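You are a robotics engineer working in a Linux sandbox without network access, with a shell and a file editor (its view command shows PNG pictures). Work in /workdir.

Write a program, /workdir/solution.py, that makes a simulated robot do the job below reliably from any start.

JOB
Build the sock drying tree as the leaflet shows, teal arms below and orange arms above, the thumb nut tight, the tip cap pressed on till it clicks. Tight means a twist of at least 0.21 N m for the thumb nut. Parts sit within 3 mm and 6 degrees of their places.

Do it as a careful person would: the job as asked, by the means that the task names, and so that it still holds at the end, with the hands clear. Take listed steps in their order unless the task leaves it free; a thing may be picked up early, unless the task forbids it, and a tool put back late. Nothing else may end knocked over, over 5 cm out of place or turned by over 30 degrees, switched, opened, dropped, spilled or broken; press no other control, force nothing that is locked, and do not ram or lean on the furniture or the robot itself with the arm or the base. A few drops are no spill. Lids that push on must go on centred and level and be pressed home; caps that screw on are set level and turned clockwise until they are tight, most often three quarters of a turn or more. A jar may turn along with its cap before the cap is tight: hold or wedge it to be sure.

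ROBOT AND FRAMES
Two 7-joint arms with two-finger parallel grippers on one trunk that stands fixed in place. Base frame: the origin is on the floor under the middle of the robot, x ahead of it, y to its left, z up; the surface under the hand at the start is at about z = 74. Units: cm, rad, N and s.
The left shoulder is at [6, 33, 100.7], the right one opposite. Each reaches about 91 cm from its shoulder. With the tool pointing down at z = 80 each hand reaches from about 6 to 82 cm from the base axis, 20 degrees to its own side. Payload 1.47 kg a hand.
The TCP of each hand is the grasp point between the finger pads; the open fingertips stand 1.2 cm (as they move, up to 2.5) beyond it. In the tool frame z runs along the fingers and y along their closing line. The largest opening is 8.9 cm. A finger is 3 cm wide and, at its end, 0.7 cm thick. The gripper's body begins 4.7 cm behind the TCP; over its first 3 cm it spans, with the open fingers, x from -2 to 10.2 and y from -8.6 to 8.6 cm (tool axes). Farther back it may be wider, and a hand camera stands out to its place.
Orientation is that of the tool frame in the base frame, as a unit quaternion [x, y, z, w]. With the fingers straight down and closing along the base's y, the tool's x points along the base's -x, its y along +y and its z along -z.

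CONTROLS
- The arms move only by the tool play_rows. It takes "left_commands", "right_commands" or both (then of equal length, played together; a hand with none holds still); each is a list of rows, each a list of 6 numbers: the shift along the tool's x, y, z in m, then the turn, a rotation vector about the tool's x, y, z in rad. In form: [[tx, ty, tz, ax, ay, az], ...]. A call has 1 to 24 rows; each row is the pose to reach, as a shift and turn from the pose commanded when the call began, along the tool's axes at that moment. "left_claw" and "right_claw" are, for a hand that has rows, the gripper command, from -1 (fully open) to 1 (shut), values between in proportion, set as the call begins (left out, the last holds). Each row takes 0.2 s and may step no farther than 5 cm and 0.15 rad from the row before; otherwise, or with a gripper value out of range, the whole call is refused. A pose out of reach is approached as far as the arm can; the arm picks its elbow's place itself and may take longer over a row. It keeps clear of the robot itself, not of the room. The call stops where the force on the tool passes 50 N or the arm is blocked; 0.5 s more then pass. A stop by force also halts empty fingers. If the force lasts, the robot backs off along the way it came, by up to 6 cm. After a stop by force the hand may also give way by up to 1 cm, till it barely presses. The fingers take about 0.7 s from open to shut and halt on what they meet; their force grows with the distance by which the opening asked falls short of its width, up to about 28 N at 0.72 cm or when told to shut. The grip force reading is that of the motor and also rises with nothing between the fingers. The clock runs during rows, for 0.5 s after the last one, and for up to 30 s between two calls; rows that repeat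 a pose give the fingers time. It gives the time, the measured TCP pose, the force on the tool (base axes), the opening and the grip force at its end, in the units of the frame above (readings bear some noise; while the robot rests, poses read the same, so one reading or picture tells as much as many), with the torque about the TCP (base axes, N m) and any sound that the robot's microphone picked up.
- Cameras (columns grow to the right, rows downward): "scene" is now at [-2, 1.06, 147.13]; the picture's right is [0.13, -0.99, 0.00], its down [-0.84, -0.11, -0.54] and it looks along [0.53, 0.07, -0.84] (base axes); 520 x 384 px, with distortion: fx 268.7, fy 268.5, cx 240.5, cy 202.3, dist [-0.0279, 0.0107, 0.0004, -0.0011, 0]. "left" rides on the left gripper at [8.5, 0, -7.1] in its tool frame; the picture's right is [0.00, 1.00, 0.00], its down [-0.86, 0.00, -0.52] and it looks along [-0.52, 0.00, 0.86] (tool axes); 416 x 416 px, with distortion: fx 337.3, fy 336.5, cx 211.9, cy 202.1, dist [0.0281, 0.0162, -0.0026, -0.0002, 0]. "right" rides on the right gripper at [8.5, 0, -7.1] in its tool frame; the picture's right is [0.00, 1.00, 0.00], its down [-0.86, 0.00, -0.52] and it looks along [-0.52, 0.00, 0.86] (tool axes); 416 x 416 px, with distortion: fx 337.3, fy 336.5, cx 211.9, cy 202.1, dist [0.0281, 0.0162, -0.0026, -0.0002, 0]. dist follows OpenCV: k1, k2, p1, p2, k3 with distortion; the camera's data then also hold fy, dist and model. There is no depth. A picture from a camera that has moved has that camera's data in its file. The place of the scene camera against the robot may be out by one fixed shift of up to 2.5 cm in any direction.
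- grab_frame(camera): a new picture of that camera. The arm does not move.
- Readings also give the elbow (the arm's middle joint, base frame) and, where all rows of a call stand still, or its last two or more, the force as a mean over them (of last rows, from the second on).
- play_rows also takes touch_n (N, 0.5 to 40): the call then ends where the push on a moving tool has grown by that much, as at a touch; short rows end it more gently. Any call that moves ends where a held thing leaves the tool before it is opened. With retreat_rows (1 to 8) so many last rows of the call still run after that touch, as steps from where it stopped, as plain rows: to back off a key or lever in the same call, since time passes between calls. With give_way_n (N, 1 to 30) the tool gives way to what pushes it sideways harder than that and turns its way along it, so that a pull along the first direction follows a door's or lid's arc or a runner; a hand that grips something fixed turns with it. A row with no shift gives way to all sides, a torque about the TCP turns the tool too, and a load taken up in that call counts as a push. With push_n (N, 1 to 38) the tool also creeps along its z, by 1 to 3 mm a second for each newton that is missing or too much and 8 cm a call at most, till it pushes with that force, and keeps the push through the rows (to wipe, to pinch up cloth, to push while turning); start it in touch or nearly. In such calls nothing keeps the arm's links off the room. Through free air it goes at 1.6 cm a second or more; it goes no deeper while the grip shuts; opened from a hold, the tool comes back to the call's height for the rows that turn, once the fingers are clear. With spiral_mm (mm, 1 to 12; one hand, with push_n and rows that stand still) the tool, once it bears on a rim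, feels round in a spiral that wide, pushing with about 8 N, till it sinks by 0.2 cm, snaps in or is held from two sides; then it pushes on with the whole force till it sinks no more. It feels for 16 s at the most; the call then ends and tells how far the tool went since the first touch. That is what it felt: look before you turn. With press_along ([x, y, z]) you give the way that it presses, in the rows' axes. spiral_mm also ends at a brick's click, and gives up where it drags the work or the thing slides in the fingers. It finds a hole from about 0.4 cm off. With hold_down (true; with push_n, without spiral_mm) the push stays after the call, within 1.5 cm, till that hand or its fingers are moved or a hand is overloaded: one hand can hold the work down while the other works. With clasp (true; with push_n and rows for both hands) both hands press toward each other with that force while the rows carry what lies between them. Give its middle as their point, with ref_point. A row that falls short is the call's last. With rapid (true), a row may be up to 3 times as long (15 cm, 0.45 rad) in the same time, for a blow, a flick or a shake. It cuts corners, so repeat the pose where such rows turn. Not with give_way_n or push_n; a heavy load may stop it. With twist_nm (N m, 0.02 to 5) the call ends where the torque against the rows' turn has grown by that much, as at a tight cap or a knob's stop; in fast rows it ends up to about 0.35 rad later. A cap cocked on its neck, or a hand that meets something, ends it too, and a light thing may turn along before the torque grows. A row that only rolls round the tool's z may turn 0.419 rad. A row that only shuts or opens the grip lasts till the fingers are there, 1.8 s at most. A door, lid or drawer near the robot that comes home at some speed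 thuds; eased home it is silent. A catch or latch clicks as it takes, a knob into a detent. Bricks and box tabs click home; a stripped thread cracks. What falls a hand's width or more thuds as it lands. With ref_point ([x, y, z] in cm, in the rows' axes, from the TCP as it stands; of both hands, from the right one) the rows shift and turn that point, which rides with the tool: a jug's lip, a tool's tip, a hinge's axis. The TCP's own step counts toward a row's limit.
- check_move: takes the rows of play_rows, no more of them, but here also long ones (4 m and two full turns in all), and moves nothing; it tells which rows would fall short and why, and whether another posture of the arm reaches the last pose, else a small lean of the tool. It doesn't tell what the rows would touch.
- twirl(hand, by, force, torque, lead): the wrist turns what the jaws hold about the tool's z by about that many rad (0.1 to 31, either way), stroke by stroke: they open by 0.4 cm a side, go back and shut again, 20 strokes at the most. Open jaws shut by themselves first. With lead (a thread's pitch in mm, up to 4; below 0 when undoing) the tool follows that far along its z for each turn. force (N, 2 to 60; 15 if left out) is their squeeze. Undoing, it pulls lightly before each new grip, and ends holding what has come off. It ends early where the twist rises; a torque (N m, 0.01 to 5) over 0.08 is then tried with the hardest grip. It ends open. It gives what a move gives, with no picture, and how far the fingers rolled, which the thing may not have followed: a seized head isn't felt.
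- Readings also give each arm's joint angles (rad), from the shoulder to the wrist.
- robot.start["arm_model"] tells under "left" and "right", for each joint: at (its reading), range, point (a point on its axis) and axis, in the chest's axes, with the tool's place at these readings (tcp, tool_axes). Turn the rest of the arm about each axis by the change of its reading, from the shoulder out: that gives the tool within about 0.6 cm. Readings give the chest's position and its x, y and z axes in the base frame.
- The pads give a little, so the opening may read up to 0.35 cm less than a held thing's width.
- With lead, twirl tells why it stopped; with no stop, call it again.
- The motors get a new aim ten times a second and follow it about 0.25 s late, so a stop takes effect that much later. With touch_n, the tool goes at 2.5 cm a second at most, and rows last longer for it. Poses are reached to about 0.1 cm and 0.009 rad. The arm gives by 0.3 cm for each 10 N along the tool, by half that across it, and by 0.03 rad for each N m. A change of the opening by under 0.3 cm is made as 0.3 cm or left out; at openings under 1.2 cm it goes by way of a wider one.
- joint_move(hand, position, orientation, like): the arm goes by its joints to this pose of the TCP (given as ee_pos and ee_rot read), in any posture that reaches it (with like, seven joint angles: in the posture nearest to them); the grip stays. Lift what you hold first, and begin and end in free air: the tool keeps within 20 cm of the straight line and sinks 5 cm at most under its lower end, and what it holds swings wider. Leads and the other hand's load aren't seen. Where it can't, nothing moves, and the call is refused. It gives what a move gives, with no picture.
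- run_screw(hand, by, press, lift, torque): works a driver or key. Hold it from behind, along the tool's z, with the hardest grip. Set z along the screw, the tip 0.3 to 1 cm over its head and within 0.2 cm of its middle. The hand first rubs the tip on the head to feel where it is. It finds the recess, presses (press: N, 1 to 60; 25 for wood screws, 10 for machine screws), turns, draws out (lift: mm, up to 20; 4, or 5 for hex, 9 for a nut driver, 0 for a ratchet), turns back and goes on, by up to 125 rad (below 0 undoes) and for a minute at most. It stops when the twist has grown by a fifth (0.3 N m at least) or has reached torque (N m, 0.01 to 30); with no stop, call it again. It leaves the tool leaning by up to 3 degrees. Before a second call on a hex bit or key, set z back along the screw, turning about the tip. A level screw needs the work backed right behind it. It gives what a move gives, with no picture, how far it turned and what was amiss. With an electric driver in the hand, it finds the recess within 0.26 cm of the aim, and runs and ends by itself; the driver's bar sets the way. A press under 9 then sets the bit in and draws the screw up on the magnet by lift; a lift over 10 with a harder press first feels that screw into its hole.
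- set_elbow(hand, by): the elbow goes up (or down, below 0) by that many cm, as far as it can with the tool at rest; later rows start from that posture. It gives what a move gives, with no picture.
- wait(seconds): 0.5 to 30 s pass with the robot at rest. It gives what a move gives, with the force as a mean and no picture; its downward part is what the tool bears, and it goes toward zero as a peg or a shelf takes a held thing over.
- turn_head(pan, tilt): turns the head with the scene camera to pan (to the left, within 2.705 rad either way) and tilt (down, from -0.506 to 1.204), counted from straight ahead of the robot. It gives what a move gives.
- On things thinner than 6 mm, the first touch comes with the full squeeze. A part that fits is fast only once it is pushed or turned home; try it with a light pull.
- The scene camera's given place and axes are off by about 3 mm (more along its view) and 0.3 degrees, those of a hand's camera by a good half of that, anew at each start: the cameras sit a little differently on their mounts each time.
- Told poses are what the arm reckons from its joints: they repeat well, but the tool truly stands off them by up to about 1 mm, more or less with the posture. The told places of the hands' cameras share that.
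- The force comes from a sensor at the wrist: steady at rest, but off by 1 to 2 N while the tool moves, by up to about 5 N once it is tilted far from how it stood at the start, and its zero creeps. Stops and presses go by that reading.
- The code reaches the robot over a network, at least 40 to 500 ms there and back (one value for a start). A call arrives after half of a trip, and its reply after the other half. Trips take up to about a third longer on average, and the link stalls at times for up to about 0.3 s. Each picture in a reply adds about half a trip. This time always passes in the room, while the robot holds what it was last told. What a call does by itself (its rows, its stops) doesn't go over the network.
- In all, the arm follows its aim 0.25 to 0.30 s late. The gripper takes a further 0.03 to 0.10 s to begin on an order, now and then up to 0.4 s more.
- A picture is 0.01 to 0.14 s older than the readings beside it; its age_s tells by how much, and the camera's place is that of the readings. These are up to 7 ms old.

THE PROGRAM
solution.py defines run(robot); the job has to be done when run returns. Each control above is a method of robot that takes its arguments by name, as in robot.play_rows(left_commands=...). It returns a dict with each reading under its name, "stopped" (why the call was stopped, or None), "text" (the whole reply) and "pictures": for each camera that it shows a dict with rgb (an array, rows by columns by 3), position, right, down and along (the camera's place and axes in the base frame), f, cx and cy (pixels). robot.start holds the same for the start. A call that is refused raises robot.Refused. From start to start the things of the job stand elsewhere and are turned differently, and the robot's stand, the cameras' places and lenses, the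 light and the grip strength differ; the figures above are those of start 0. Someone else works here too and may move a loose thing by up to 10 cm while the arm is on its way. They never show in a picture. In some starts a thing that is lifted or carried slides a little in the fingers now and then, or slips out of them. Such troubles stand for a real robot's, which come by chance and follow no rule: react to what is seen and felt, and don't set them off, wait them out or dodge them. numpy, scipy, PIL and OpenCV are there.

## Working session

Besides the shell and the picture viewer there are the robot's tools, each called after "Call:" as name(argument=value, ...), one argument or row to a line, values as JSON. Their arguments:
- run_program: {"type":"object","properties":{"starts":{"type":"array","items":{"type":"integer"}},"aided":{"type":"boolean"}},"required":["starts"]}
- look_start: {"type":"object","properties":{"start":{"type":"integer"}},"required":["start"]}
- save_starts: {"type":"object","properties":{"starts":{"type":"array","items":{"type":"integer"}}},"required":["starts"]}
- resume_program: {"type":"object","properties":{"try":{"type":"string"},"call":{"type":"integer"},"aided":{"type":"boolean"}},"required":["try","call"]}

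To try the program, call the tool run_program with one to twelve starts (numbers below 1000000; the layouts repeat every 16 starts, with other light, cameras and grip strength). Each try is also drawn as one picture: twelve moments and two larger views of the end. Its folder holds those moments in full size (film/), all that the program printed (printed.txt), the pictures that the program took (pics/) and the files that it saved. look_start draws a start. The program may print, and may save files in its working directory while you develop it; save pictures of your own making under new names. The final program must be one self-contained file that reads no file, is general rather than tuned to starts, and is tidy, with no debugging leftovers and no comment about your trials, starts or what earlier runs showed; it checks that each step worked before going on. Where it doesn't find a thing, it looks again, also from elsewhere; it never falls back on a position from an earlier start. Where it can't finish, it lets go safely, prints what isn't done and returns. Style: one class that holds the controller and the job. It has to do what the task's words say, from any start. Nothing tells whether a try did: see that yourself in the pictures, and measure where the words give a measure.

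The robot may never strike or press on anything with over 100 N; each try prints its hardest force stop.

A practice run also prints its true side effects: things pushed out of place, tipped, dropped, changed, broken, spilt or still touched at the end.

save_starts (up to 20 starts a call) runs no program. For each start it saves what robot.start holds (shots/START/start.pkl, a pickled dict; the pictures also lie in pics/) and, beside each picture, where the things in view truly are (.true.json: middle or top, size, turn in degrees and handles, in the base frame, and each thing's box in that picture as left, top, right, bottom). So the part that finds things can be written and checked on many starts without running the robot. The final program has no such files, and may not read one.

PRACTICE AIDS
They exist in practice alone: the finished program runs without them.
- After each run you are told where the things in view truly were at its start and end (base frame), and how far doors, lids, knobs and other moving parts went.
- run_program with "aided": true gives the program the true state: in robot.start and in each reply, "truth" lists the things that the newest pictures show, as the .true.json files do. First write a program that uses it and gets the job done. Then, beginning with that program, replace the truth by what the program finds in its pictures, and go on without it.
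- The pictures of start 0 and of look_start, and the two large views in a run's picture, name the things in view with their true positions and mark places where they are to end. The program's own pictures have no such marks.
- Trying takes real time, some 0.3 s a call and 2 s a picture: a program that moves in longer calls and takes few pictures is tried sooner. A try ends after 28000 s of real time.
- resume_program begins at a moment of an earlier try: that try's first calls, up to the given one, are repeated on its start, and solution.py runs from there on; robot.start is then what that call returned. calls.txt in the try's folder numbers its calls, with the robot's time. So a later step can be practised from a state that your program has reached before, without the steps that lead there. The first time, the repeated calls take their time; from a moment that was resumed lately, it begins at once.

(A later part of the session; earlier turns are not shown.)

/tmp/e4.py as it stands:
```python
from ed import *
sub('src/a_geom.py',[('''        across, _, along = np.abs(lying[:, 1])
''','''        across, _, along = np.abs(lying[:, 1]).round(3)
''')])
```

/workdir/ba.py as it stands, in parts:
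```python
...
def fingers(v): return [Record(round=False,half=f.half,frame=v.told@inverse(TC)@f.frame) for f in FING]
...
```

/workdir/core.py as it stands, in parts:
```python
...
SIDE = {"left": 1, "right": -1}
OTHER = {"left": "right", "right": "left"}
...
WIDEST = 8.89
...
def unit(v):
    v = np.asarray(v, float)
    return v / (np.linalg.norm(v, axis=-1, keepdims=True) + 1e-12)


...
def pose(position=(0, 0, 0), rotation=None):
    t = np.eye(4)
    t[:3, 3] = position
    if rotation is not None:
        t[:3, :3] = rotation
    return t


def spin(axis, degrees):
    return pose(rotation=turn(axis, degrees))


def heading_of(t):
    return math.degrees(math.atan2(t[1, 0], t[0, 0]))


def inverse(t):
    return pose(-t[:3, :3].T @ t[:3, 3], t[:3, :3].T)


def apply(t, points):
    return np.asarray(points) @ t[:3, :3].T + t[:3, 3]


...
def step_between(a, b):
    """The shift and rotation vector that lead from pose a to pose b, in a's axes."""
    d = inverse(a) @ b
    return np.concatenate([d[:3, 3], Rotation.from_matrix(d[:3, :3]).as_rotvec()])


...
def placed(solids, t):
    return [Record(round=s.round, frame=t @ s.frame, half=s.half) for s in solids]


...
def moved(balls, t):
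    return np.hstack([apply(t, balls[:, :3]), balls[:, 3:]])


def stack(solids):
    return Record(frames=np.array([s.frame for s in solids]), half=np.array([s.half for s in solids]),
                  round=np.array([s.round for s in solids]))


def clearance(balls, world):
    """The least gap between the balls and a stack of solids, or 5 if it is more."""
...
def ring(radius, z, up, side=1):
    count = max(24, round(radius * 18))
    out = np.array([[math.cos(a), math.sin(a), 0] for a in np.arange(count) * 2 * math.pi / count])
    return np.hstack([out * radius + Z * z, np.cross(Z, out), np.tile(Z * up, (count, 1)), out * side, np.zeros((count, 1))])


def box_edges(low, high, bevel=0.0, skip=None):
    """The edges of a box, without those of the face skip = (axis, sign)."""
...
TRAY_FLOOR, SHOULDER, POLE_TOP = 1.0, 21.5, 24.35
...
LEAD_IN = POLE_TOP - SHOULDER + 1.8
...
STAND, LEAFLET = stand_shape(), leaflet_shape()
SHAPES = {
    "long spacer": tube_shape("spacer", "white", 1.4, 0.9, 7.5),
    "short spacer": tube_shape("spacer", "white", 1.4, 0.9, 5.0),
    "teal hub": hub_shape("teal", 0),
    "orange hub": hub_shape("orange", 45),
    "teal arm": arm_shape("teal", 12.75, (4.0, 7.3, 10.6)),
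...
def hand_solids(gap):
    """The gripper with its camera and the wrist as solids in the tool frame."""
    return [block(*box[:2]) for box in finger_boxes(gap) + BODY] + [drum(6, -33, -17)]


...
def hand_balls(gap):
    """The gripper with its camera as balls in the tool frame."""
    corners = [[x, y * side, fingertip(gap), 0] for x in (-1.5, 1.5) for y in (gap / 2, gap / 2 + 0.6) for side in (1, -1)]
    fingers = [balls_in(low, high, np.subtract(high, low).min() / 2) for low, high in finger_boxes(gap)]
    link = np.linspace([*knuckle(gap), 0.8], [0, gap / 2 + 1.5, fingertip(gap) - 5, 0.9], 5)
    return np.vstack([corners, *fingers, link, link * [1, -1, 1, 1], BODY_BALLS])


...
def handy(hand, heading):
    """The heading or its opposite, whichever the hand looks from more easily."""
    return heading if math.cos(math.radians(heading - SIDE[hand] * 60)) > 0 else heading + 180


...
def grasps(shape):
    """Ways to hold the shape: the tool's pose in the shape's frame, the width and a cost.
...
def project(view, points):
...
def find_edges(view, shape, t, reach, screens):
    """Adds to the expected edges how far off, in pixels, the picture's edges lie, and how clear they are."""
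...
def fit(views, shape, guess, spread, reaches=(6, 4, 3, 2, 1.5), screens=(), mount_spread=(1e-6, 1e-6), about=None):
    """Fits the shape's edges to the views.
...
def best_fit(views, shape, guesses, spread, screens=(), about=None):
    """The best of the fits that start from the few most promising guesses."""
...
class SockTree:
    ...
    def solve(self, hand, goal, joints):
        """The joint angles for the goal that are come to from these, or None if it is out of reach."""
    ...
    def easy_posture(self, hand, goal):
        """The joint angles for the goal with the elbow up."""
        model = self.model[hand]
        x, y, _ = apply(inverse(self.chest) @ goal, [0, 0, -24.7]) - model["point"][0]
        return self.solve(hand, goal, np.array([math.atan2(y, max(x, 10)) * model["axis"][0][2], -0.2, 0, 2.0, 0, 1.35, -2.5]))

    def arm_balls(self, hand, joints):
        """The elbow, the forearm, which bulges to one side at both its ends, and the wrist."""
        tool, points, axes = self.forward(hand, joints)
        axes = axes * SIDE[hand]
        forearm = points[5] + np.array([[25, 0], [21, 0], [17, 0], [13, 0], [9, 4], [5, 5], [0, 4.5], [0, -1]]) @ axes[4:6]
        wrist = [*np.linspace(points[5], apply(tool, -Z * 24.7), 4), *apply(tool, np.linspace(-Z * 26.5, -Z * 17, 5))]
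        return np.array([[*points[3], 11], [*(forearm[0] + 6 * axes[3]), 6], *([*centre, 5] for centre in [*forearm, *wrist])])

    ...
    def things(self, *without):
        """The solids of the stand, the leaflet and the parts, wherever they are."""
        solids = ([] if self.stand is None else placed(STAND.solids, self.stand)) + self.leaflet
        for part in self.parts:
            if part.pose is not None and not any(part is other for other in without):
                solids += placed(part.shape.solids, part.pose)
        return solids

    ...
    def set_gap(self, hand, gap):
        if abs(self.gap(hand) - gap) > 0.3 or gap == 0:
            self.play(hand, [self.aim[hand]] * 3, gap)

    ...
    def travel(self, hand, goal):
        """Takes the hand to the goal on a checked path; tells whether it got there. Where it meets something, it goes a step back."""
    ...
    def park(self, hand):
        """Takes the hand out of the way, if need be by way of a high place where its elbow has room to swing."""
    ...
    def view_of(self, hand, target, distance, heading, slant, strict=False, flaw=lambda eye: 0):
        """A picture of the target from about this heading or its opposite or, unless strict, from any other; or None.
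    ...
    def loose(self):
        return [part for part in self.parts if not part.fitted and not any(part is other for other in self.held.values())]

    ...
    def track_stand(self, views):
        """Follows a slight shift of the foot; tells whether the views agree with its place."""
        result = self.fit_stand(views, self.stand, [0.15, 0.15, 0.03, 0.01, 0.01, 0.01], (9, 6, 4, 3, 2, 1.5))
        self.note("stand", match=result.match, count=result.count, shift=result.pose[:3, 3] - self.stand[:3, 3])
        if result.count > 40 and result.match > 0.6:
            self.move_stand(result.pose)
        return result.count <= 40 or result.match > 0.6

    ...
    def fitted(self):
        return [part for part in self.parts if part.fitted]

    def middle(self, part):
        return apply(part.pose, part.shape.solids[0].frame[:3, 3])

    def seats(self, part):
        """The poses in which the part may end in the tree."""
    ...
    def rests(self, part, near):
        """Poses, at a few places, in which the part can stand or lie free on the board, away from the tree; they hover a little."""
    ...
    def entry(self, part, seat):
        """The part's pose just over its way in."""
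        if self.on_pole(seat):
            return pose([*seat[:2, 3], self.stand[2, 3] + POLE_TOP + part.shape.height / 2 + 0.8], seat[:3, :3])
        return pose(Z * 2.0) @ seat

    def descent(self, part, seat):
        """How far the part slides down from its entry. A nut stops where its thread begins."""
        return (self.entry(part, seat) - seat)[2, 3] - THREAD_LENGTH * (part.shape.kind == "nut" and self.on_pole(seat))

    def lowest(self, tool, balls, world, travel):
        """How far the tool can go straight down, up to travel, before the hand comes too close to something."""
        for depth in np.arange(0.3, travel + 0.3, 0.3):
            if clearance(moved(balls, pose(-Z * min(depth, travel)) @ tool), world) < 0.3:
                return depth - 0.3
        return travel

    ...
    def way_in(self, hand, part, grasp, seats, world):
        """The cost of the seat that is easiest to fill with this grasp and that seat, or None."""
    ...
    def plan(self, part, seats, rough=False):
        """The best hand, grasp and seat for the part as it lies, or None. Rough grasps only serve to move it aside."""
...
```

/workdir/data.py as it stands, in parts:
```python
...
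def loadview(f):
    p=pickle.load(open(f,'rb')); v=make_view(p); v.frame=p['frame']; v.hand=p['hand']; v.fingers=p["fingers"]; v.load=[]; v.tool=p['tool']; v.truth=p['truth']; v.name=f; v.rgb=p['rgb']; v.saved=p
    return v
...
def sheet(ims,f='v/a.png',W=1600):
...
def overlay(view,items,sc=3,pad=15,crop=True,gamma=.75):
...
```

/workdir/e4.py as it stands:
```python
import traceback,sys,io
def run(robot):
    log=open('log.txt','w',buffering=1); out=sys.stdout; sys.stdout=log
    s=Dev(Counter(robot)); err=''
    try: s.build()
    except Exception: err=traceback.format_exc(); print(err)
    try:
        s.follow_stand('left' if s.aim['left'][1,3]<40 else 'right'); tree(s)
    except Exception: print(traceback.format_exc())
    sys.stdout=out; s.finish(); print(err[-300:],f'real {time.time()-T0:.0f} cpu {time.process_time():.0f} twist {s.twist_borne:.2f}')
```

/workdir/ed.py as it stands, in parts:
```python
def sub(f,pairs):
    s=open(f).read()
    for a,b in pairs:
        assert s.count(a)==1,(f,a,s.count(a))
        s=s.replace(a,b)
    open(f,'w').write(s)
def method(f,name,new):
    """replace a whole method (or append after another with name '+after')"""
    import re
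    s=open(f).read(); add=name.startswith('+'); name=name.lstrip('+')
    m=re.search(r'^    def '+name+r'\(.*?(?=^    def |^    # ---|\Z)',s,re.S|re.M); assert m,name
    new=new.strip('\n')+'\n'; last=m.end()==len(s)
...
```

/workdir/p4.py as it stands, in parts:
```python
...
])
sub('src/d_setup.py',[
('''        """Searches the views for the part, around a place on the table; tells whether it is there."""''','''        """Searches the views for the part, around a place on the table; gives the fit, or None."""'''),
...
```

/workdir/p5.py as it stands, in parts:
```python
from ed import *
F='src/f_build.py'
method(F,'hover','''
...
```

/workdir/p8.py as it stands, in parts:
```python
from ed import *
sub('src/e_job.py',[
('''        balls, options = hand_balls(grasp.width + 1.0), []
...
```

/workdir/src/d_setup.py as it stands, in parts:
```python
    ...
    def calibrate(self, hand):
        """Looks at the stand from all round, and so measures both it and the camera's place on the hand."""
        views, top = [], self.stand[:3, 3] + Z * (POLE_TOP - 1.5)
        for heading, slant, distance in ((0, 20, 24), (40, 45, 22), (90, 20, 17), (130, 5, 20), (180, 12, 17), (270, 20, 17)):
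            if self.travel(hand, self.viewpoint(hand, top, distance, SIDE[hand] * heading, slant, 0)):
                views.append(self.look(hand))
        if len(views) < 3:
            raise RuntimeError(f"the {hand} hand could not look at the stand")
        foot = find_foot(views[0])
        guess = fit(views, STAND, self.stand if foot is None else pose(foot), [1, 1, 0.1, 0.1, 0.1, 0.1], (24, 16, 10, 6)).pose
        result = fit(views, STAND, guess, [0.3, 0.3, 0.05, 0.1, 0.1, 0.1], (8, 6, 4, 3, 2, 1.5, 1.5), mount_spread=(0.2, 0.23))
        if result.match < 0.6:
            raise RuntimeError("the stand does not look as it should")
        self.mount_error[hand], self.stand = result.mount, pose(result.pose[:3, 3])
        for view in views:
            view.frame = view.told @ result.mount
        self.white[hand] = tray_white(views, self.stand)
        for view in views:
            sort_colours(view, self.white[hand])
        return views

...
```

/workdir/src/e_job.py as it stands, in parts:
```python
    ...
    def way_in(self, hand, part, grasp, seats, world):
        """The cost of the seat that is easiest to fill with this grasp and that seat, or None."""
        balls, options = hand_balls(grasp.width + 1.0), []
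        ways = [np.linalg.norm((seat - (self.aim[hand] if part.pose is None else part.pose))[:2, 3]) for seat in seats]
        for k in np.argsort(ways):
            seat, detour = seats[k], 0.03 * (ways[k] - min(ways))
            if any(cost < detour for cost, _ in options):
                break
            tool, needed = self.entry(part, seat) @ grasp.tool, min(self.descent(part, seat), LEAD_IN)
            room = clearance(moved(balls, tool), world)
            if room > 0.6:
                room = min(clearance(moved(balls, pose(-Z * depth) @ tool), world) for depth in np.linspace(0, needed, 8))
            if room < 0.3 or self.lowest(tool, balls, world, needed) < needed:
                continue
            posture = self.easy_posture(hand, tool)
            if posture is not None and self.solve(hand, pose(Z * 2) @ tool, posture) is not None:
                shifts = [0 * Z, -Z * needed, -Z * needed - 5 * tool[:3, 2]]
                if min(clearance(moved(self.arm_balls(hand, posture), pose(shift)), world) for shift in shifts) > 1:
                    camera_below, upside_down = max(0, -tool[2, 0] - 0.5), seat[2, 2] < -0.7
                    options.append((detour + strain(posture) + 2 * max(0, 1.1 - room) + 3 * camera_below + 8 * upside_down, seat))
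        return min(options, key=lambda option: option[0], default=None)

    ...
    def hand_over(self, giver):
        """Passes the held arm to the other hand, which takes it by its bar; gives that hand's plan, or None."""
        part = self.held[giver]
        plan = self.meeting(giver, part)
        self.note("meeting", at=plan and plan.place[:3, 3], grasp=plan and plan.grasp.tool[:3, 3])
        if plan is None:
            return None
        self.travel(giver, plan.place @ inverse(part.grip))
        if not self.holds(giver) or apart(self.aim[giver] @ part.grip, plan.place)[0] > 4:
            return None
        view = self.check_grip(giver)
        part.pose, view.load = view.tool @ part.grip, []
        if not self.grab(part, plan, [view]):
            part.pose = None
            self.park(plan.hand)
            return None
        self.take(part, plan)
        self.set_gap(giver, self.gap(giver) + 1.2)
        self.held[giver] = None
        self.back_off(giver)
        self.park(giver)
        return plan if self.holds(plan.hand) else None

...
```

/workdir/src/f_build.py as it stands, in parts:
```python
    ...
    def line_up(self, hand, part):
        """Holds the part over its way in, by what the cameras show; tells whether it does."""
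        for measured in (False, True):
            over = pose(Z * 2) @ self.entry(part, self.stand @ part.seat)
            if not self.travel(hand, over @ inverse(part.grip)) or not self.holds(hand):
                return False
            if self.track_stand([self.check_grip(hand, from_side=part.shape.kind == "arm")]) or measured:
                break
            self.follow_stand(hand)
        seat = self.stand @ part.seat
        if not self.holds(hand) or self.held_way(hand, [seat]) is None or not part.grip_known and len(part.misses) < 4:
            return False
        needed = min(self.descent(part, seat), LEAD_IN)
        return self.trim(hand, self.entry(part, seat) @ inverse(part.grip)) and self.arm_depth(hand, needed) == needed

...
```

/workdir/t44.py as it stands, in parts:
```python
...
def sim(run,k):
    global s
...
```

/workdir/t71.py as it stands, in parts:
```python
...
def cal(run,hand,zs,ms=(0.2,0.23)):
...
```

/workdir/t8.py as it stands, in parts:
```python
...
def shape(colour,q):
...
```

```bash
cd /workdir && cat > t73.py <<'E'
from t71 import *
import t71
from scipy.optimize import least_squares
pole=[-0.59,-0.59,2.95],[0.59,0.59,SHOULDER]
be=box_edges(*pole,skip=(2,-1))
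groups={'outer':(ring(8.42,2.25,1),None),'inner':(ring(8.03,2.25,1,-1),None),'shoulder':(be[np.abs(be[:,5])<.5],None),'sides':(be[np.abs(be[:,5])>.5],None),'tip':(ring(0.29,POLE_TOP,1),None),'stud':(be[:0],STAND.profile)}
data=[]
for run in sys.argv[1:]:
    for hand in SIDE:
        r,_,_=cal(run,hand,(0.005,0.5))
        vs=[loadview(f) for f in sorted(glob.glob(f'runs/{run}/*_{hand}.pkl'))[:10]]
        data.append((r,[v for v in vs if v.saved['white'] is None],hand))
M=np.array([step_between(np.eye(4),r.mount) for r,_,_ in data]); print('mount mean',M.mean(0)*[1,1,1,57,57,57],'sd',M.std(0)*[1,1,1,57,57,57], 'z',np.mean([r.pose[2,3] for r,_,h in data if h=='left']),np.mean([r.pose[2,3] for r,_,h in data if h=='right']))
for name,(edges,prof) in groups.items():
    sh=Record(edges=edges,profile=np.zeros((0,4)) if prof is None else prof,solids=STAND.solids)
    A=[];b=[];w=[]
    for r,views,_ in data:
        for v in views:
            v.frame=v.told@r.mount; t=r.pose
            e=find_edges(v,sh,t,2,())
            if not len(e.points): continue
            world=apply(t,e.points)
            sl=np.stack([((project(v,world+0.01*a)-e.pixels)*e.normal).sum(1)/0.01 for a in (X,Y,Z)],1)
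            rad=e.points*[1,1,0]; rad=np.sign(rad)*(np.abs(rad)>0.58) if name in('shoulder','sides') else unit(rad)
            A.append(np.c_[sl[:,2],(sl*rad).sum(1)]); b.append(e.offset); w.append(e.weight)
    A=np.vstack(A);b=np.concatenate(b);w=np.concatenate(w)
    x=least_squares(lambda x:np.r_[(A@x-b)*w,x*1e-1],[0,0],loss='cauchy',f_scale=0.3).x
    print(name,len(b),'dz %.3f dr %.3f'%tuple(x),'mad',np.median(np.abs(A@x-b)[w>.5]).round(2))
E
python3 -u t73.py $(cd runs; ls -d 048_* 046_* 045_* 044_* 2>/dev/null| grep start)
```

```text
Traceback (most recent call last):
  File "/workdir/t73.py", line 10, in <module>
    r,_,_=cal(run,hand,(0.005,0.5))
          ~~~^^^^^^^^^^^^^^^^^^^^^^
  File "/workdir/t71.py", line 8, in cal
    st=views[0].saved['stand'].copy(); st[2,3]=BOARD_TOP
       ~~~~~^^^
IndexError: list index out of range
```

```bash
cd /workdir && ls runs/*/001_left.pkl | cut -d/ -f2 | tr '\n' ' '; python3 -u t73.py $(ls runs/04*/001_left.pkl | cut -d/ -f2)
```

```text
008_start0 009_start16 009_start17 009_start18 009_start19 009_start20 009_start21 009_start22 009_start23 010_start24 010_start25 010_start26 010_start27 010_start28 010_start29 010_start30 010_start31 026_start16 026_start17 026_start19 026_start23 027_start22 027_start23 027_start24 027_start28 029_start34 029_start36 029_start37 029_start38 029_start40 029_start41 029_start42 029_start43 029_start44 029_start45 029_start46 029_start47 031_start38 031_start41 031_start45 031_start47 032_start49 032_start54 032_start55 032_start56 032_start58 032_start59 032_start60 032_start61 033_start64 033_start66 033_start67 033_start68 033_start69 033_start70 033_start71 033_start72 033_start73 033_start74 033_start78 033_start79 036_start65 036_start67 036_start74 036_start75 036_start76 036_start77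 036_start81 036_start83 036_start86 036_start87 036_start88 036_start92 039_start22 039_start38 040_start17 040_start19 040_start22 041_start67 041_start80 041_start81 041_start82 041_start84 041_start85 041_start86 041_start87 041_start89 041_start90 041_start91 041_start92 043_start81 043_start84 043_start85 043_start86 043_start87 043_start90 043_start93 043_start94 043_start95 043_start97 043_start98 043_start99 046_start17 046_start26 046_start81 046_start83 046_start86 046_start87 046_start88 046_start89 046_start90 046_start91 046_start92 046_start96 048_start101 048_start103 mount mean [ 0.02  0.06  0.05 -0.04  0.08  0.01] sd [0.11 0.11 0.18 0.11 0.11 0.11] z 75.27444061012177 75.25852304802716
outer 68461 dz 0.003 dr 0.004 mad 0.11
inner 56329 dz 0.007 dr -0.010 mad 0.15
shoulder 5687 dz 0.024 dr -0.014 mad 0.4
sides 15448 dz -4.494 dr -0.020 mad 0.21
tip 10092 dz -0.019 dr 0.013 mad 0.44
stud 9740 dz -1.142 dr 0.010 mad 0.36
```

```bash
cd /workdir && cat > t70.py <<'E'
from t44 import *
import t44
s=sim('048_start101',1)
part=[p for p in s.loose() if p.name=='teal hub'][0]
pl=s.plan(part,s.rests(part,s.middle(part)),rough=True); print(pl.grasp, pl.flip)
world=stack(s.ground + s.room + s.things(part))
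print(s.way_in('left',part,pl.grasp,s.seats(part),world))
E
python3 -u t70.py
cat > t74.py <<'E'
from t71 import *
Zs=[]
for run in sys.argv[1:]:
    r=[cal(run,h,(0.005,0.1))[0] for h in SIDE]; Zs.append([r[0].pose[2,3],r[1].pose[2,3],*(r[0].pose-r[1].pose)[:3,3],min(x.match for x in r)])
Zs=np.array(Zs); print(Zs.mean(0),Zs.std(0),Zs.min(0),Zs.max(0),sep='\n'); print(Zs[-2:])
E
python3 -u t74.py $(ls runs/0[34]*/001_left.pkl | cut -d/ -f2)
```

```text
namespace(tool=array([[-0.87, -0.5 ,  0.  ,  0.  ],
       [-0.5 ,  0.87,  0.  ,  0.  ],
       [ 0.  ,  0.  , -1.  ,  1.94],
       [ 0.  ,  0.  ,  0.  ,  1.  ]]), pinch=array([[-0.87, -0.5 ,  0.  ,  0.  ],
       [-0.5 ,  0.87,  0.  ,  0.  ],
       [ 0.  ,  0.  , -1.  ,  0.  ],
       [ 0.  ,  0.  ,  0.  ,  1.  ]]), width=5.8, cost=3.3333333333333335, rough=False) [[1. 0. 0. 0.]
 [0. 1. 0. 0.]
 [0. 0. 1. 0.]
 [0. 0. 0. 1.]]
None
[75.25 75.24  0.   -0.    0.01  0.88]
[0.03 0.04 0.07 0.06 0.05 0.03]
[75.18 75.14 -0.18 -0.14 -0.14  0.8 ]
[75.36 75.36  0.2   0.14  0.14  0.94]
[[75.22 75.36 -0.11  0.02 -0.14  0.91]
 [75.25 75.27 -0.01 -0.01 -0.03  0.89]]
```

```bash
cd /workdir && cat >> t70.py <<'E'
g=pl.grasp; balls=hand_balls(g.width+1)
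for seat in s.seats(part):
    tool=s.entry(part,seat)@g.tool
    print(tool[:3,3],[round(clearance(moved(balls,pose(-Z*d)@tool),world),2) for d in np.linspace(0,4.65,8)])
    for h in SIDE:
        q=s.easy_posture(h,tool); print('  ',h,q, q is not None and s.solve(h,pose(Z*2)@tool,q) is not None)
print(len(s.fitted()), s.seats(part)[0][:3,3])
E
python3 -u t70.py | tail -13
```

```text
[ 49.74  -1.8  103.43] [np.float64(3.66), np.float64(3.37), np.float64(3.17), np.float64(3.1), np.float64(3.1), np.float64(2.97), np.float64(2.72), np.float64(2.61)]
   left [ 0.67  0.28  0.    1.49  0.    1.37 -1.95] True
   right None False
[ 49.74  -1.8  103.43] [np.float64(3.66), np.float64(3.37), np.float64(3.17), np.float64(3.1), np.float64(3.1), np.float64(2.97), np.float64(2.72), np.float64(2.61)]
   left [ 0.67  0.28  0.    1.49  0.    1.37 -0.38] True
   right [0.62 0.2  0.   1.6  0.   1.34 1.67] True
[ 49.74  -1.8  103.43] [np.float64(3.66), np.float64(3.37), np.float64(3.17), np.float64(3.1), np.float64(3.1), np.float64(2.97), np.float64(2.72), np.float64(2.61)]
   left [0.67 0.28 0.   1.49 0.   1.37 1.2 ] True
   right [0.62 0.2  0.   1.6  0.   1.34 0.1 ] True
[ 49.74  -1.8  103.43] [np.float64(3.66), np.float64(3.37), np.float64(3.17), np.float64(3.1), np.float64(3.1), np.float64(2.97), np.float64(2.72), np.float64(2.61)]
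   left [0.67 0.28 0.   1.49 0.   1.37 2.77] True
   right [ 0.62  0.2   0.    1.6   0.    1.34 -1.47] True
1 [49.74 -1.8  86.79]
```

```bash
cd /workdir && cat >> t70.py <<'E'
q=s.easy_posture('left',tool); sol=s.ground+s.room+s.things(part)
print(s.lowest(tool,balls,world,4.65))
for sh in (0*Z,-Z*4.65):
    b=moved(s.arm_balls('left',q),pose(sh)); c=[clearance(b,stack([x])) for x in sol]; k=np.argmin(c); print(k,c[k],sol[k].frame[:3,3],sol[k].half)
print(s.way_in('left',part,pl.grasp,s.seats(part),world))
print(s.descent(part,s.seats(part)[0]),LEAD_IN)
E
python3 -u t70.py | tail -6
```

```text
1 [49.74 -1.8  86.79]
4.65
0 5.0 [49.87 -1.81 69.94] [ 80.  120.    4.4]
10 0.8075004810410071 [ 5.99 33.   86.2 ] [ 9.   9.  25.5]
None
14.700000000000003 4.650000000000001
```

```bash
cd /workdir && cp -r src src_bak11 && cat > /tmp/e.py <<'E'
from ed import *
sub('src/d_setup.py',[("[1, 1, 0.1, 0.1, 0.1, 0.1], (24, 16, 10, 6)).pose","[1, 1, 0.005, 0.1, 0.1, 0.1], (24, 16, 10, 6)).pose"),
("[0.3, 0.3, 0.05, 0.1, 0.1, 0.1], (8, 6, 4, 3, 2, 1.5, 1.5)","[0.3, 0.3, 0.07, 0.1, 0.1, 0.1], (8, 6, 4, 3, 2, 1.5, 1.5)")])
sub('src/e_job.py',[("""                shifts = [0 * Z, -Z * needed, -Z * needed - 5 * tool[:3, 2]]
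                if min(clearance(moved(self.arm_balls(hand, posture), pose(shift)), world) for shift in shifts) > 1:
""","""                arm, shifts = self.arm_balls(hand, posture), [-Z * needed, -Z * needed - 5 * tool[:3, 2]]
                if clearance(np.vstack([arm, *(moved(arm[2:], pose(shift)) for shift in shifts)]), world) > 1:
""")])
E
PYTHONPATH=. python3 /tmp/e.py; python3 mk.py e4.py; grep -n -B12 -A22 "not there" runs/048_start103/log.txt | cut -c1-170; grep -n -B4 -A3 "not there" runs/046_start87/log.txt | cut -c1-170; grep -c meeting runs/04*/log.txt | grep -v ':0'
```

```text
26-== 2 t=342.8 calls=202
27- 293/62 unsure name=short spacer views=2 score=0.87
28- 303/64 pick name=short spacer hand=left at=[58.16 5.25 77.63] grasp=[0 0 2.78] tilt=0 cost=0.47
29-   PLAY failed left 222 stopped in row 5 (left hand): the held thing left the tool; the commanded pose is now the measured one [58.15  5.23 84.96] gap 0.0
30- 313/65 dropped name=short spacer at=[58.15 5.23 84.96]
31- 335/79 pick name=tip cap hand=right at=[30.21 8.87 76.29] grasp=[0 0 1.9] tilt=0 cost=3.45
32- 366/80 grip views=1 match=0.81 count=16 change=[-0.02 -0.01 -0.06 -0.21 0.12 -0]
33- 376/80 put down name=tip cap at=[32.63 23.28 76.4]
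34- 388/82 no plan name=teal arm at=[63.03 43.07 75.1] axis=[0.74 -0.67 0.03]
35- 391/86 pick name=teal arm hand=left at=[63.03 43.07 75.1] grasp=[6.3 2.05 -0.95] tilt=90 cost=3.71
36- 404/90 meeting at=[43.61 -12.48 89.18] grasp=[10 0 1.29]
37- 414/90 grip views=1 match=0.86 count=104 change=[0.12 0.08 -0.07 -2.6 0.41 -0.71]
38: 422/90 not there match=0.33 count=90 filled=0.53 seen=5.80
39- 437/92 grip views=1 match=0.84 count=104 change=[0.15 0.04 -0.11 -2.6 0.2 -0.61]
40- 444/92 put down name=teal arm at=[36.67 -26.69 76.38]
41- 456/94 no plan name=teal arm at=[36.86 -26.69 75.88] axis=[0.01 1 0.01]
42- 458/96 pick name=teal arm hand=right at=[36.86 -26.69 75.88] grasp=[8.12 2.56 -0.95] tilt=90 cost=4.31
43- 470/101 meeting at=[45.99 -12.98 89.18] grasp=[3.73 -0 1.26]
44- 478/101 grip views=1 match=0.79 count=73 change=[0.05 -0.01 0.09 -2.22 0.67 0.68]
45- 526/103 grip views=2 match=0.78 count=150 change=[-0.01 0.08 0.02 0.12 -2.03 -0.34]
46- 526/103 stand match=0.89 count=223 shift=[-0.07 0 -0.18]
47- 530/103 touch caught=1.00 depth=2.00 first=1.16
48- 534/103 sink got=[0.01 -0.01 -2.03] force=[0 0 -0.4]
49- 538/103 stand match=0.77 count=291 shift=[0.01 0.02 -0.16]
50- 538/103 confirm step=[0.09 -0.07 -0.2 0.13 8.14 -0.09] match=1.00 count=88 filled=1.01
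51-    teal arm [52.7   8.16 85.58] yaw -0.1 tilt 8.1 | truth ([52.8, 8.2, 85.9], 0.0, 6)
52-== 3 t=628.0 calls=347
53- 548/105 pick name=teal arm hand=left at=[45.73 33.25 78.82] grasp=[5.5 0 1.29] tilt=0 cost=1.93
54- 574/106 grip views=2 match=0.70 count=162 change=[0.05 0.01 0.06 -0.01 0.75 -0.02]
55- 574/106 stand match=0.87 count=183 shift=[-0.05 0.05 -0.18]
56- 578/106 touch caught=1.00 depth=2.00 first=1.17
57- 581/106 sink got=[0.06 -0.02 -2.06] force=[-0.6 -0.1 -0.4]
58- 586/106 stand match=0.52 count=252 shift=[0.07 0.07 -0.08]
59- 587/106 confirm step=[0.05 -0.11 -0.2 0.32 6.5 0.09] match=0.99 count=100 filled=1.01
60-    teal arm [44.79 16.25 85.75] yaw 90.1 tilt 6.5 | truth ([44.8, 16.2, 85.8], 90.0, 7)
26- 713/126 no plan name=teal arm at=[63.1 43.08 75.35] axis=[0.74 -0.67 0.03]
27- 727/132 pick name=teal arm hand=left at=[63.1 43.08 75.35] grasp=[10.6 2.05 -0.95] tilt=90 cost=2.58
28- 743/135 meeting at=[43.74 -12.52 88.86] grasp=[4.23 -0 1.26]
29- 753/136 grip views=1 match=0.78 count=55 change=[-0.09 0.1 -0.12 -2.12 -0.63 -0.03]
30: 761/136 not there match=0.27 count=86 filled=0.52 seen=4.70
31- 778/138 grip views=1 match=0.84 count=45 change=[-0.11 0.19 -0.11 -0.97 -0.63 -0.48]
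32- 790/138 put down name=teal arm at=[36.68 -22.8 75.83]
33- 804/140 no plan name=teal arm at=[36.67 -22.83 75.68] axis=[-0.01 1 0.03]
runs/041_start67/log.txt:1
runs/041_start86/log.txt:2
runs/041_start87/log.txt:1
runs/041_start91/log.txt:1
runs/041_start92/log.txt:3
runs/043_start86/log.txt:1
runs/043_start87/log.txt:3
runs/043_start99/log.txt:1
runs/046_start83/log.txt:1
runs/046_start86/log.txt:1
runs/046_start87/log.txt:2
runs/046_start88/log.txt:2
runs/046_start92/log.txt:1
runs/048_start103/log.txt:2
```

```bash
cd /workdir && cat > t75.py <<'E'
from data import *
import sys
def handovers(run):
    fs=sorted(glob.glob(f'runs/{run}/*_[lr]*.pkl')); out=[]
    prev=None
    for f in fs:
        v=loadview(f)
        if prev is not None and prev.saved['held'] and 'arm' in prev.saved['held'][0] and v.hand!=prev.hand and np.linalg.norm(v.tool[:3,3]-prev.tool[:3,3])<17 and abs(prev.saved['held'][1][1,1])<0.9:
            out.append((prev,v))
        prev=v
    return out
if __name__=='__main__':
    ims=[]
    for run in sys.argv[1:]:
        for g,t in handovers(run):
            name,grip=g.saved['held']; sh=SHAPES[name]
            r=fit([g],sh,g.tool@grip,[.04,.04,.04,3,3,3],(8,6,4,3,2,1.5),about=g.tool@pose(Z*1.9))
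            print(g.name,t.name,r.match)
            ims+=[overlay(g,[(sh,r.pose)],sc=1.25,crop=False),overlay(t,[(sh,r.pose)],sc=1.25,crop=False)]
    sheet(ims,W=2100)
E
python3 t75.py 048_start103 046_start87
```

```text
runs/048_start103/062_left.pkl runs/048_start103/063_right.pkl 0.8461538461538461
runs/048_start103/064_left.pkl runs/048_start103/065_right.pkl 0.8076923076923077
runs/048_start103/068_right.pkl runs/048_start103/069_left.pkl 0.8108108108108109
runs/046_start87/042_left.pkl runs/046_start87/043_right.pkl 0.7924528301886793
runs/046_start87/044_left.pkl runs/046_start87/045_right.pkl 0.8444444444444444
runs/046_start87/048_right.pkl runs/046_start87/049_left.pkl 0.8431372549019608
```

View /workdir/v/a.png

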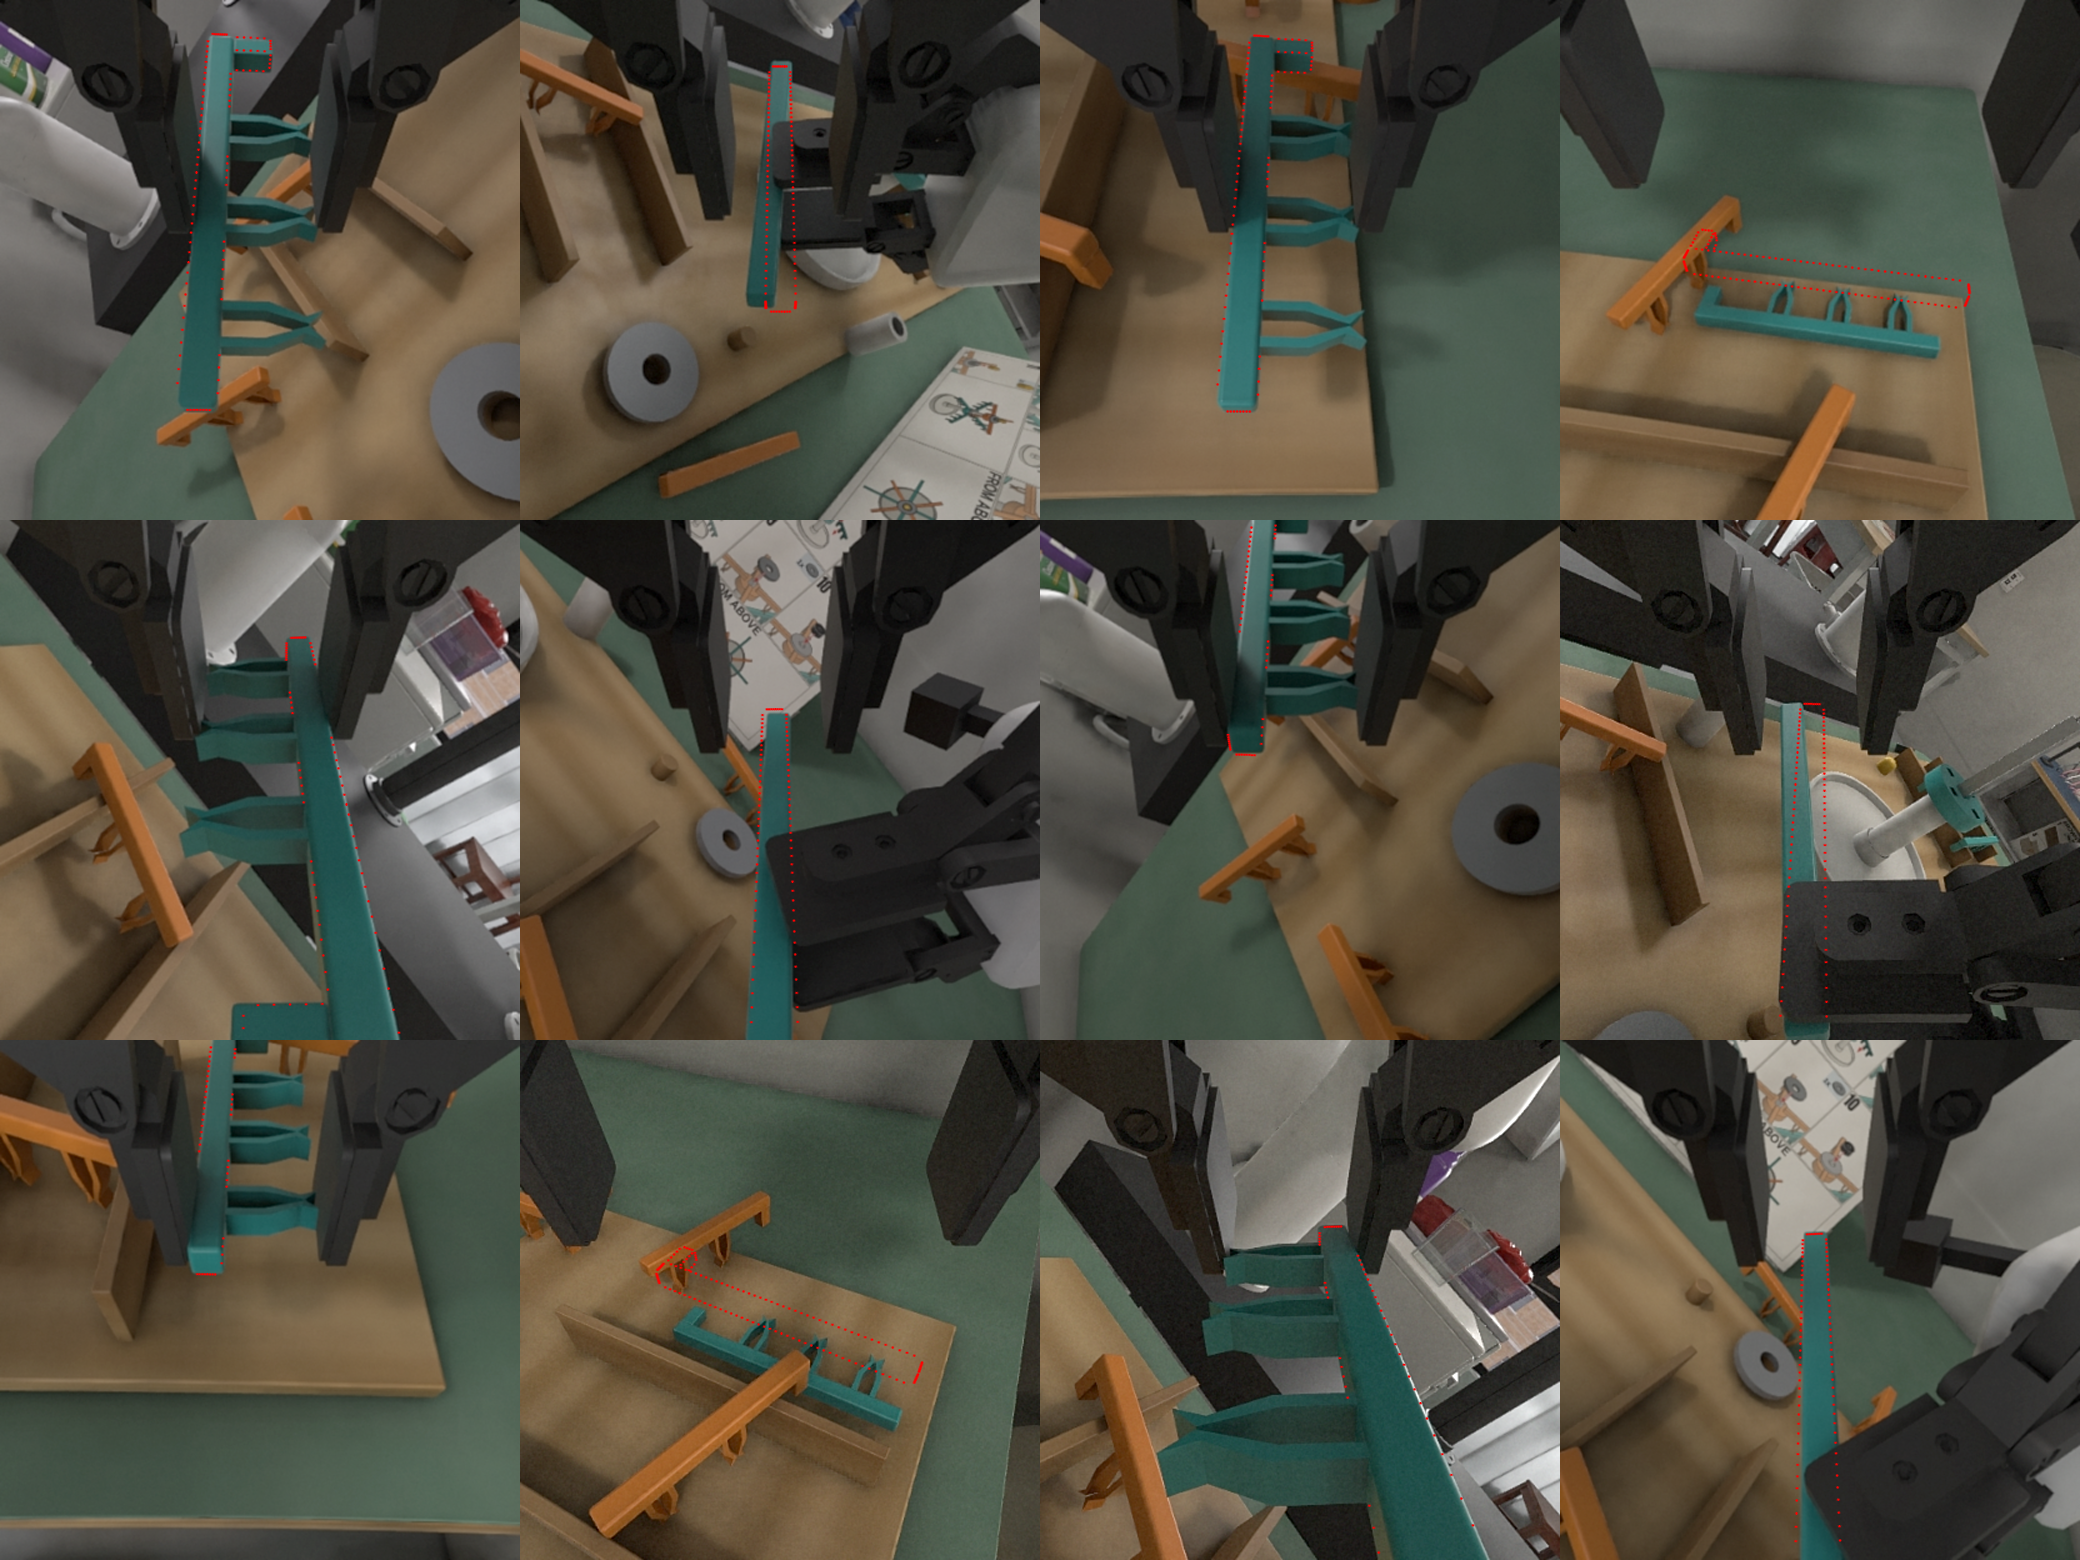

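```bash
cd /workdir && cat > /tmp/e.py <<'E'
from ed import *
method('src/e_job.py','check_grip','''
    def side_view(self, hand):
        """A picture by the other hand, across the arm that this hand holds; or None."""
        part, other = self.held[hand], OTHER[hand]
        t = self.aim[hand] @ part.grip
        self.set_gap(other, WIDEST)
        view = self.view_of(other, apply(t, part.grasp.pinch[:3, 3]), 28, handy(other, heading_of(t) + 90), 50, strict=True)
        self.park(other)
        return view

    def check_grip(self, hand, side=None):
        """Measures how the part sits in the fingers, between which it may have slid or turned; gives the hand's own view.

        side is a picture of it by the other hand.
        """
        part, view = self.held[hand], self.look(hand)
        view.load, pinch, guess = [], inverse(part.grasp.tool) @ part.grasp.pinch, view.tool @ part.grip
        views, spread, about = [view], [0.1, 0.05, 0.15, 0.3, 2, 2 if part.shape.kind == "hub" else 0.2], view.tool @ pinch
        if part.grasp.rough:
            spread = [0.04 if side is None else 0.15] * 3 + [3] * 3
        if side is not None:
            side.load = placed(hand_solids(self.gap(hand)), view.tool)
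            views.append(side)
        result = fit(views, part.shape, guess, spread, (8, 6, 4, 3, 2, 1.5), about=about)
        if result.match < 0.65 or part.grasp.rough and side is not None:
            slides = itertools.product((0, -0.35, 0.35, -0.7, 0.7), (0, -0.3, 0.3, 0.6, 0.9, 1.2), (0, -4, 4, -9, 9, -15, 15))
            guesses = [view.tool @ pose([x, 0, z]) @ pinch @ spin(Y, a) @ inverse(pinch) @ part.grip for x, z, a in slides]
            slid = best_fit(views, part.shape, guesses, spread, about=about)
            result = slid if slid.match > result.match + 0.15 else result
        part.grip, part.grip_known = inverse(view.tool) @ result.pose, result.match > 0.52
        view.load = placed(part.shape.solids, result.pose)
        self.note("grip", views=len(views), match=result.match, count=result.count, change=step_between(inverse(part.grasp.tool), part.grip))
        return view
''')
sub('src/e_job.py',[("""        view = self.check_grip(giver)
        part.pose, view.load = view.tool @ part.grip, []
""","""        view = self.check_grip(giver)
        self.set_gap(plan.hand, plan.gap)
        if self.travel(plan.hand, view.tool @ part.grip @ plan.grasp.tool @ pose(-Z * 6)):
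            view = self.check_grip(giver, self.look(plan.hand))
        part.pose, view.load = view.tool @ part.grip, []
""")])
sub('src/f_build.py',[("""            if self.track_stand([self.check_grip(hand, from_side=part.shape.kind == "arm")]) or measured:
""","""            side = self.side_view(hand) if part.shape.kind == "arm" else None
            if self.track_stand([self.check_grip(hand, side)]) or measured:
""")])
E
PYTHONPATH=. python3 /tmp/e.py; python3 mk.py e4.py
cat > t76.py <<'E'
from t75 import *
class S(SockTree):
    def __init__(s): pass
    def look(s,h): return s.v
    def gap(s,h): return s.g
    def note(s,tag,**k): print('  ',tag,round(k['match'],2),k['count'],k['change']*[1,1,1,57,57,57])
ims=[]
for run in sys.argv[1:]:
    for g,t in handovers(run):
        name,grip=g.saved['held']; sh=SHAPES[name]
        G=[x for x in grasps(sh) if np.abs(x.tool@grip-np.eye(4)).max()<1e-6]
        if not G or np.linalg.norm(t.fingers[0].frame[:3,3]-t.fingers[1].frame[:3,3])>5: continue
        s=S(); part=Record(shape=sh,grip=grip,grasp=G[0]); s.held={g.hand:part}; s.v=g; s.g=np.linalg.norm(g.fingers[0].frame[:3,3]-g.fingers[1].frame[:3,3])-.7
        print(g.name); s.check_grip(g.hand); s.check_grip(g.hand,t); P=g.tool@part.grip
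        c=fit([t],sh,P,[.15,.15,.15,2,2,2],(10,7,5,3,2)); print('   taker',round(c.match,2),c.count)
        ims+=[overlay(t,[(sh,P)],sc=1,crop=False)]
sheet(ims,W=2100)
E
python3 -u t76.py $(grep -l meeting runs/0[34]*/log.txt | cut -d/ -f2)
```

```text
runs/031_start38/216_left.pkl
   grip 0.95 63 [ 0.01  0.17  0.04 -1.59  0.78 -1.27]
   grip 0.83 136 [-0.04  0.11  0.02 -2.38  0.81 -1.58]
   taker 0.9 73
runs/032_start55/047_left.pkl
   grip 0.89 73 [-0.03 -0.18 -0.06 -0.52 -0.3   1.12]
   grip 0.85 149 [ 0.01 -0.13 -0.06 -0.71 -0.21  1.51]
   taker 0.89 76
runs/032_start56/077_right.pkl
   grip 0.82 22 [-0.01  0.02 -0.09 -1.09 -0.53  0.08]
   grip 0.87 117 [-0.2   0.2  -0.22 -3.1  -0.87 -0.35]
   taker 0.86 98
runs/032_start60/123_right.pkl
   grip 0.97 73 [-0.02 -0.04 -0.01 -1.15  0.38 -1.28]
   grip 0.91 151 [ 0.05 -0.15  0.03 -1.21  0.31 -0.2 ]
   taker 0.96 72
runs/033_start68/070_left.pkl
   grip 0.98 55 [-0.02  0.03 -0.06  1.56 -0.07 -0.44]
   grip 0.95 135 [ 0.01 -0.48  0.03  3.67  0.43  1.64]
   taker 0.97 87
runs/033_start71/045_left.pkl
   grip 0.84 57 [ 0.04 -0.52  0.15  5.01  1.62  3.35]
   grip 0.83 136 [-0.01  0.06  0.1   5.52  1.16  0.11]
   taker 0.88 78
runs/033_start72/062_left.pkl
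   grip 0.86 65 [ 0.02 -0.12  0.01  3.74  0.52  0.83]
   grip 0.86 167 [-0.44  0.22 -0.07  0.72  0.4   0.34]
   taker 0.76 92
runs/036_start74/047_left.pkl
   grip 0.89 105 [ 0.07 -0.01 -0.05 -0.99  0.32 -0.16]
   grip 0.92 160 [ 0.14 -0.02 -0.05 -0.88 -0.01 -3.7 ]
   taker 0.9 61
runs/036_start74/071_left.pkl
   grip 0.85 65 [ 0.01  0.05  0.03  1.91  0.32 -0.45]
   grip 0.91 145 [ 0.03  0.05  0.03  2.25  0.38 -0.17]
   taker 0.94 80
runs/036_start76/113_right.pkl
   grip 0.75 79 [ 0.07  0.18  0.18 -2.92  1.61 -0.74]
   grip 0.71 158 [ 0.2   0.07  0.18  0.14  1.76 -0.37]
   taker 0.89 88
runs/036_start87/065_left.pkl
   grip 0.79 53 [ 0.02  0.17  0.05  5.4   0.62 -1.26]
   grip 0.88 143 [ 0.04 -0.19  0.14  6.91  1.31  0.38]
   taker 0.82 84
runs/036_start88/034_left.pkl
   grip 0.82 85 [-0.02  0.14 -0.07  0.68 -0.47 -1.75]
   grip 0.86 181 [-0.04  0.13 -0.12 -0.66 -0.19  0.12]
   taker 0.77 88
runs/036_start92/081_left.pkl
   grip 0.89 94 [-0.02 -0.05 -0.08 -0.03 -0.57  0.43]
   grip 0.82 152 [-0.    0.   -0.07 -0.21 -0.6   0.64]
   taker 0.79 58
runs/036_start92/113_right.pkl
   grip 0.95 58 [ 0.04 -0.35  0.13 -1.63  1.3   2.74]
   grip 0.77 127 [-0.14 -0.19  0.13 -2.54  1.56  0.6 ]
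   taker 0.69 71
runs/041_start86/109_right.pkl
   grip 0.75 65 [ 0.03  0.24  0.01 -2.3   0.59 -1.41]
   grip 0.82 131 [ 0.03 -0.03 -0.03 -5.33  0.21  0.19]
   taker 0.89 64
runs/041_start87/069_left.pkl
   grip 0.79 57 [ 0.02 -0.3   0.29 -5.21  1.45  1.95]
   grip 0.69 137 [ 0.09  0.08  0.19 -7.57  0.94 -0.32]
   taker 0.8 81
runs/041_start92/094_right.pkl
   grip 0.84 61 [ 0.04 -0.1   0.07  1.43  1.    0.44]
   grip 0.85 143 [ 0.14 -0.06  0.15 -0.13  1.56  0.44]
   taker 0.79 77
runs/041_start92/100_right.pkl
   grip 0.95 59 [ 0.06 -0.04 -0.01  0.68  0.44 -3.2 ]
   grip 0.86 141 [ 0.03 -0.17 -0.01  0.42  0.18 -0.2 ]
   taker 0.94 65
runs/043_start87/045_left.pkl
   grip 0.91 46 [-0.68 -0.    0.    0.58  0.   -3.29]
   grip 0.51 128 [-0.58  0.25 -0.03 -0.64 -0.08 -3.91]
   taker 0.62 88
runs/043_start87/082_right.pkl
   grip 0.87 93 [ 0.01  0.08 -0.09 -1.97 -0.87 -0.01]
   grip 0.84 200 [ 0.04  0.17 -0.12 -1.41 -0.7   0.44]
   taker 0.85 102
runs/046_start87/042_left.pkl
   grip 0.78 55 [-0.09  0.1  -0.12 -2.11 -0.62 -0.03]
   grip 0.9 136 [-0.03 -0.62 -0.02  1.49  0.02  4.03]
   taker 0.94 71
runs/046_start87/048_right.pkl
   grip 0.86 51 [ 0.04  0.42  0.12 -3.05  0.98 -1.42]
   grip 0.9 134 [-0.14  0.36  0.15 -1.78  1.26 -0.62]
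   taker 0.94 82
runs/046_start88/034_left.pkl
   grip 0.83 86 [-0.02  0.11 -0.08 -0.19 -0.51 -1.04]
   grip 0.92 170 [ 0.06  0.14 -0.14 -0.92 -0.38 -0.06]
   taker 0.95 81
runs/046_start88/126_left.pkl
   grip 0.48 58 [ 0.01 -0.1   0.08  0.25  0.74  0.74]
   grip 0.71 134 [-0.18 -0.05  0.15  7.82  1.05 -0.79]
   taker 0.83 71
runs/046_start92/086_right.pkl
   grip 0.98 61 [ 0.05 -0.22  0.04 -0.56  0.61  1.13]
   grip 0.8 130 [-0.05 -0.14  0.03 -0.26  0.77  0.06]
   taker 0.75 65
runs/048_start103/062_left.pkl
   grip 0.86 104 [ 0.12  0.08 -0.07 -2.58  0.41 -0.71]
   grip 0.83 208 [ 0.03  0.07 -0.1  -1.49 -0.14 -4.03]
   taker 0.9 107
runs/048_start103/068_right.pkl
   grip 0.79 73 [ 0.05 -0.01  0.09 -2.2   0.67  0.67]
   grip 0.7 154 [ 0.06  0.08  0.02 -2.84  0.43 -0.31]
   taker 0.91 77
```

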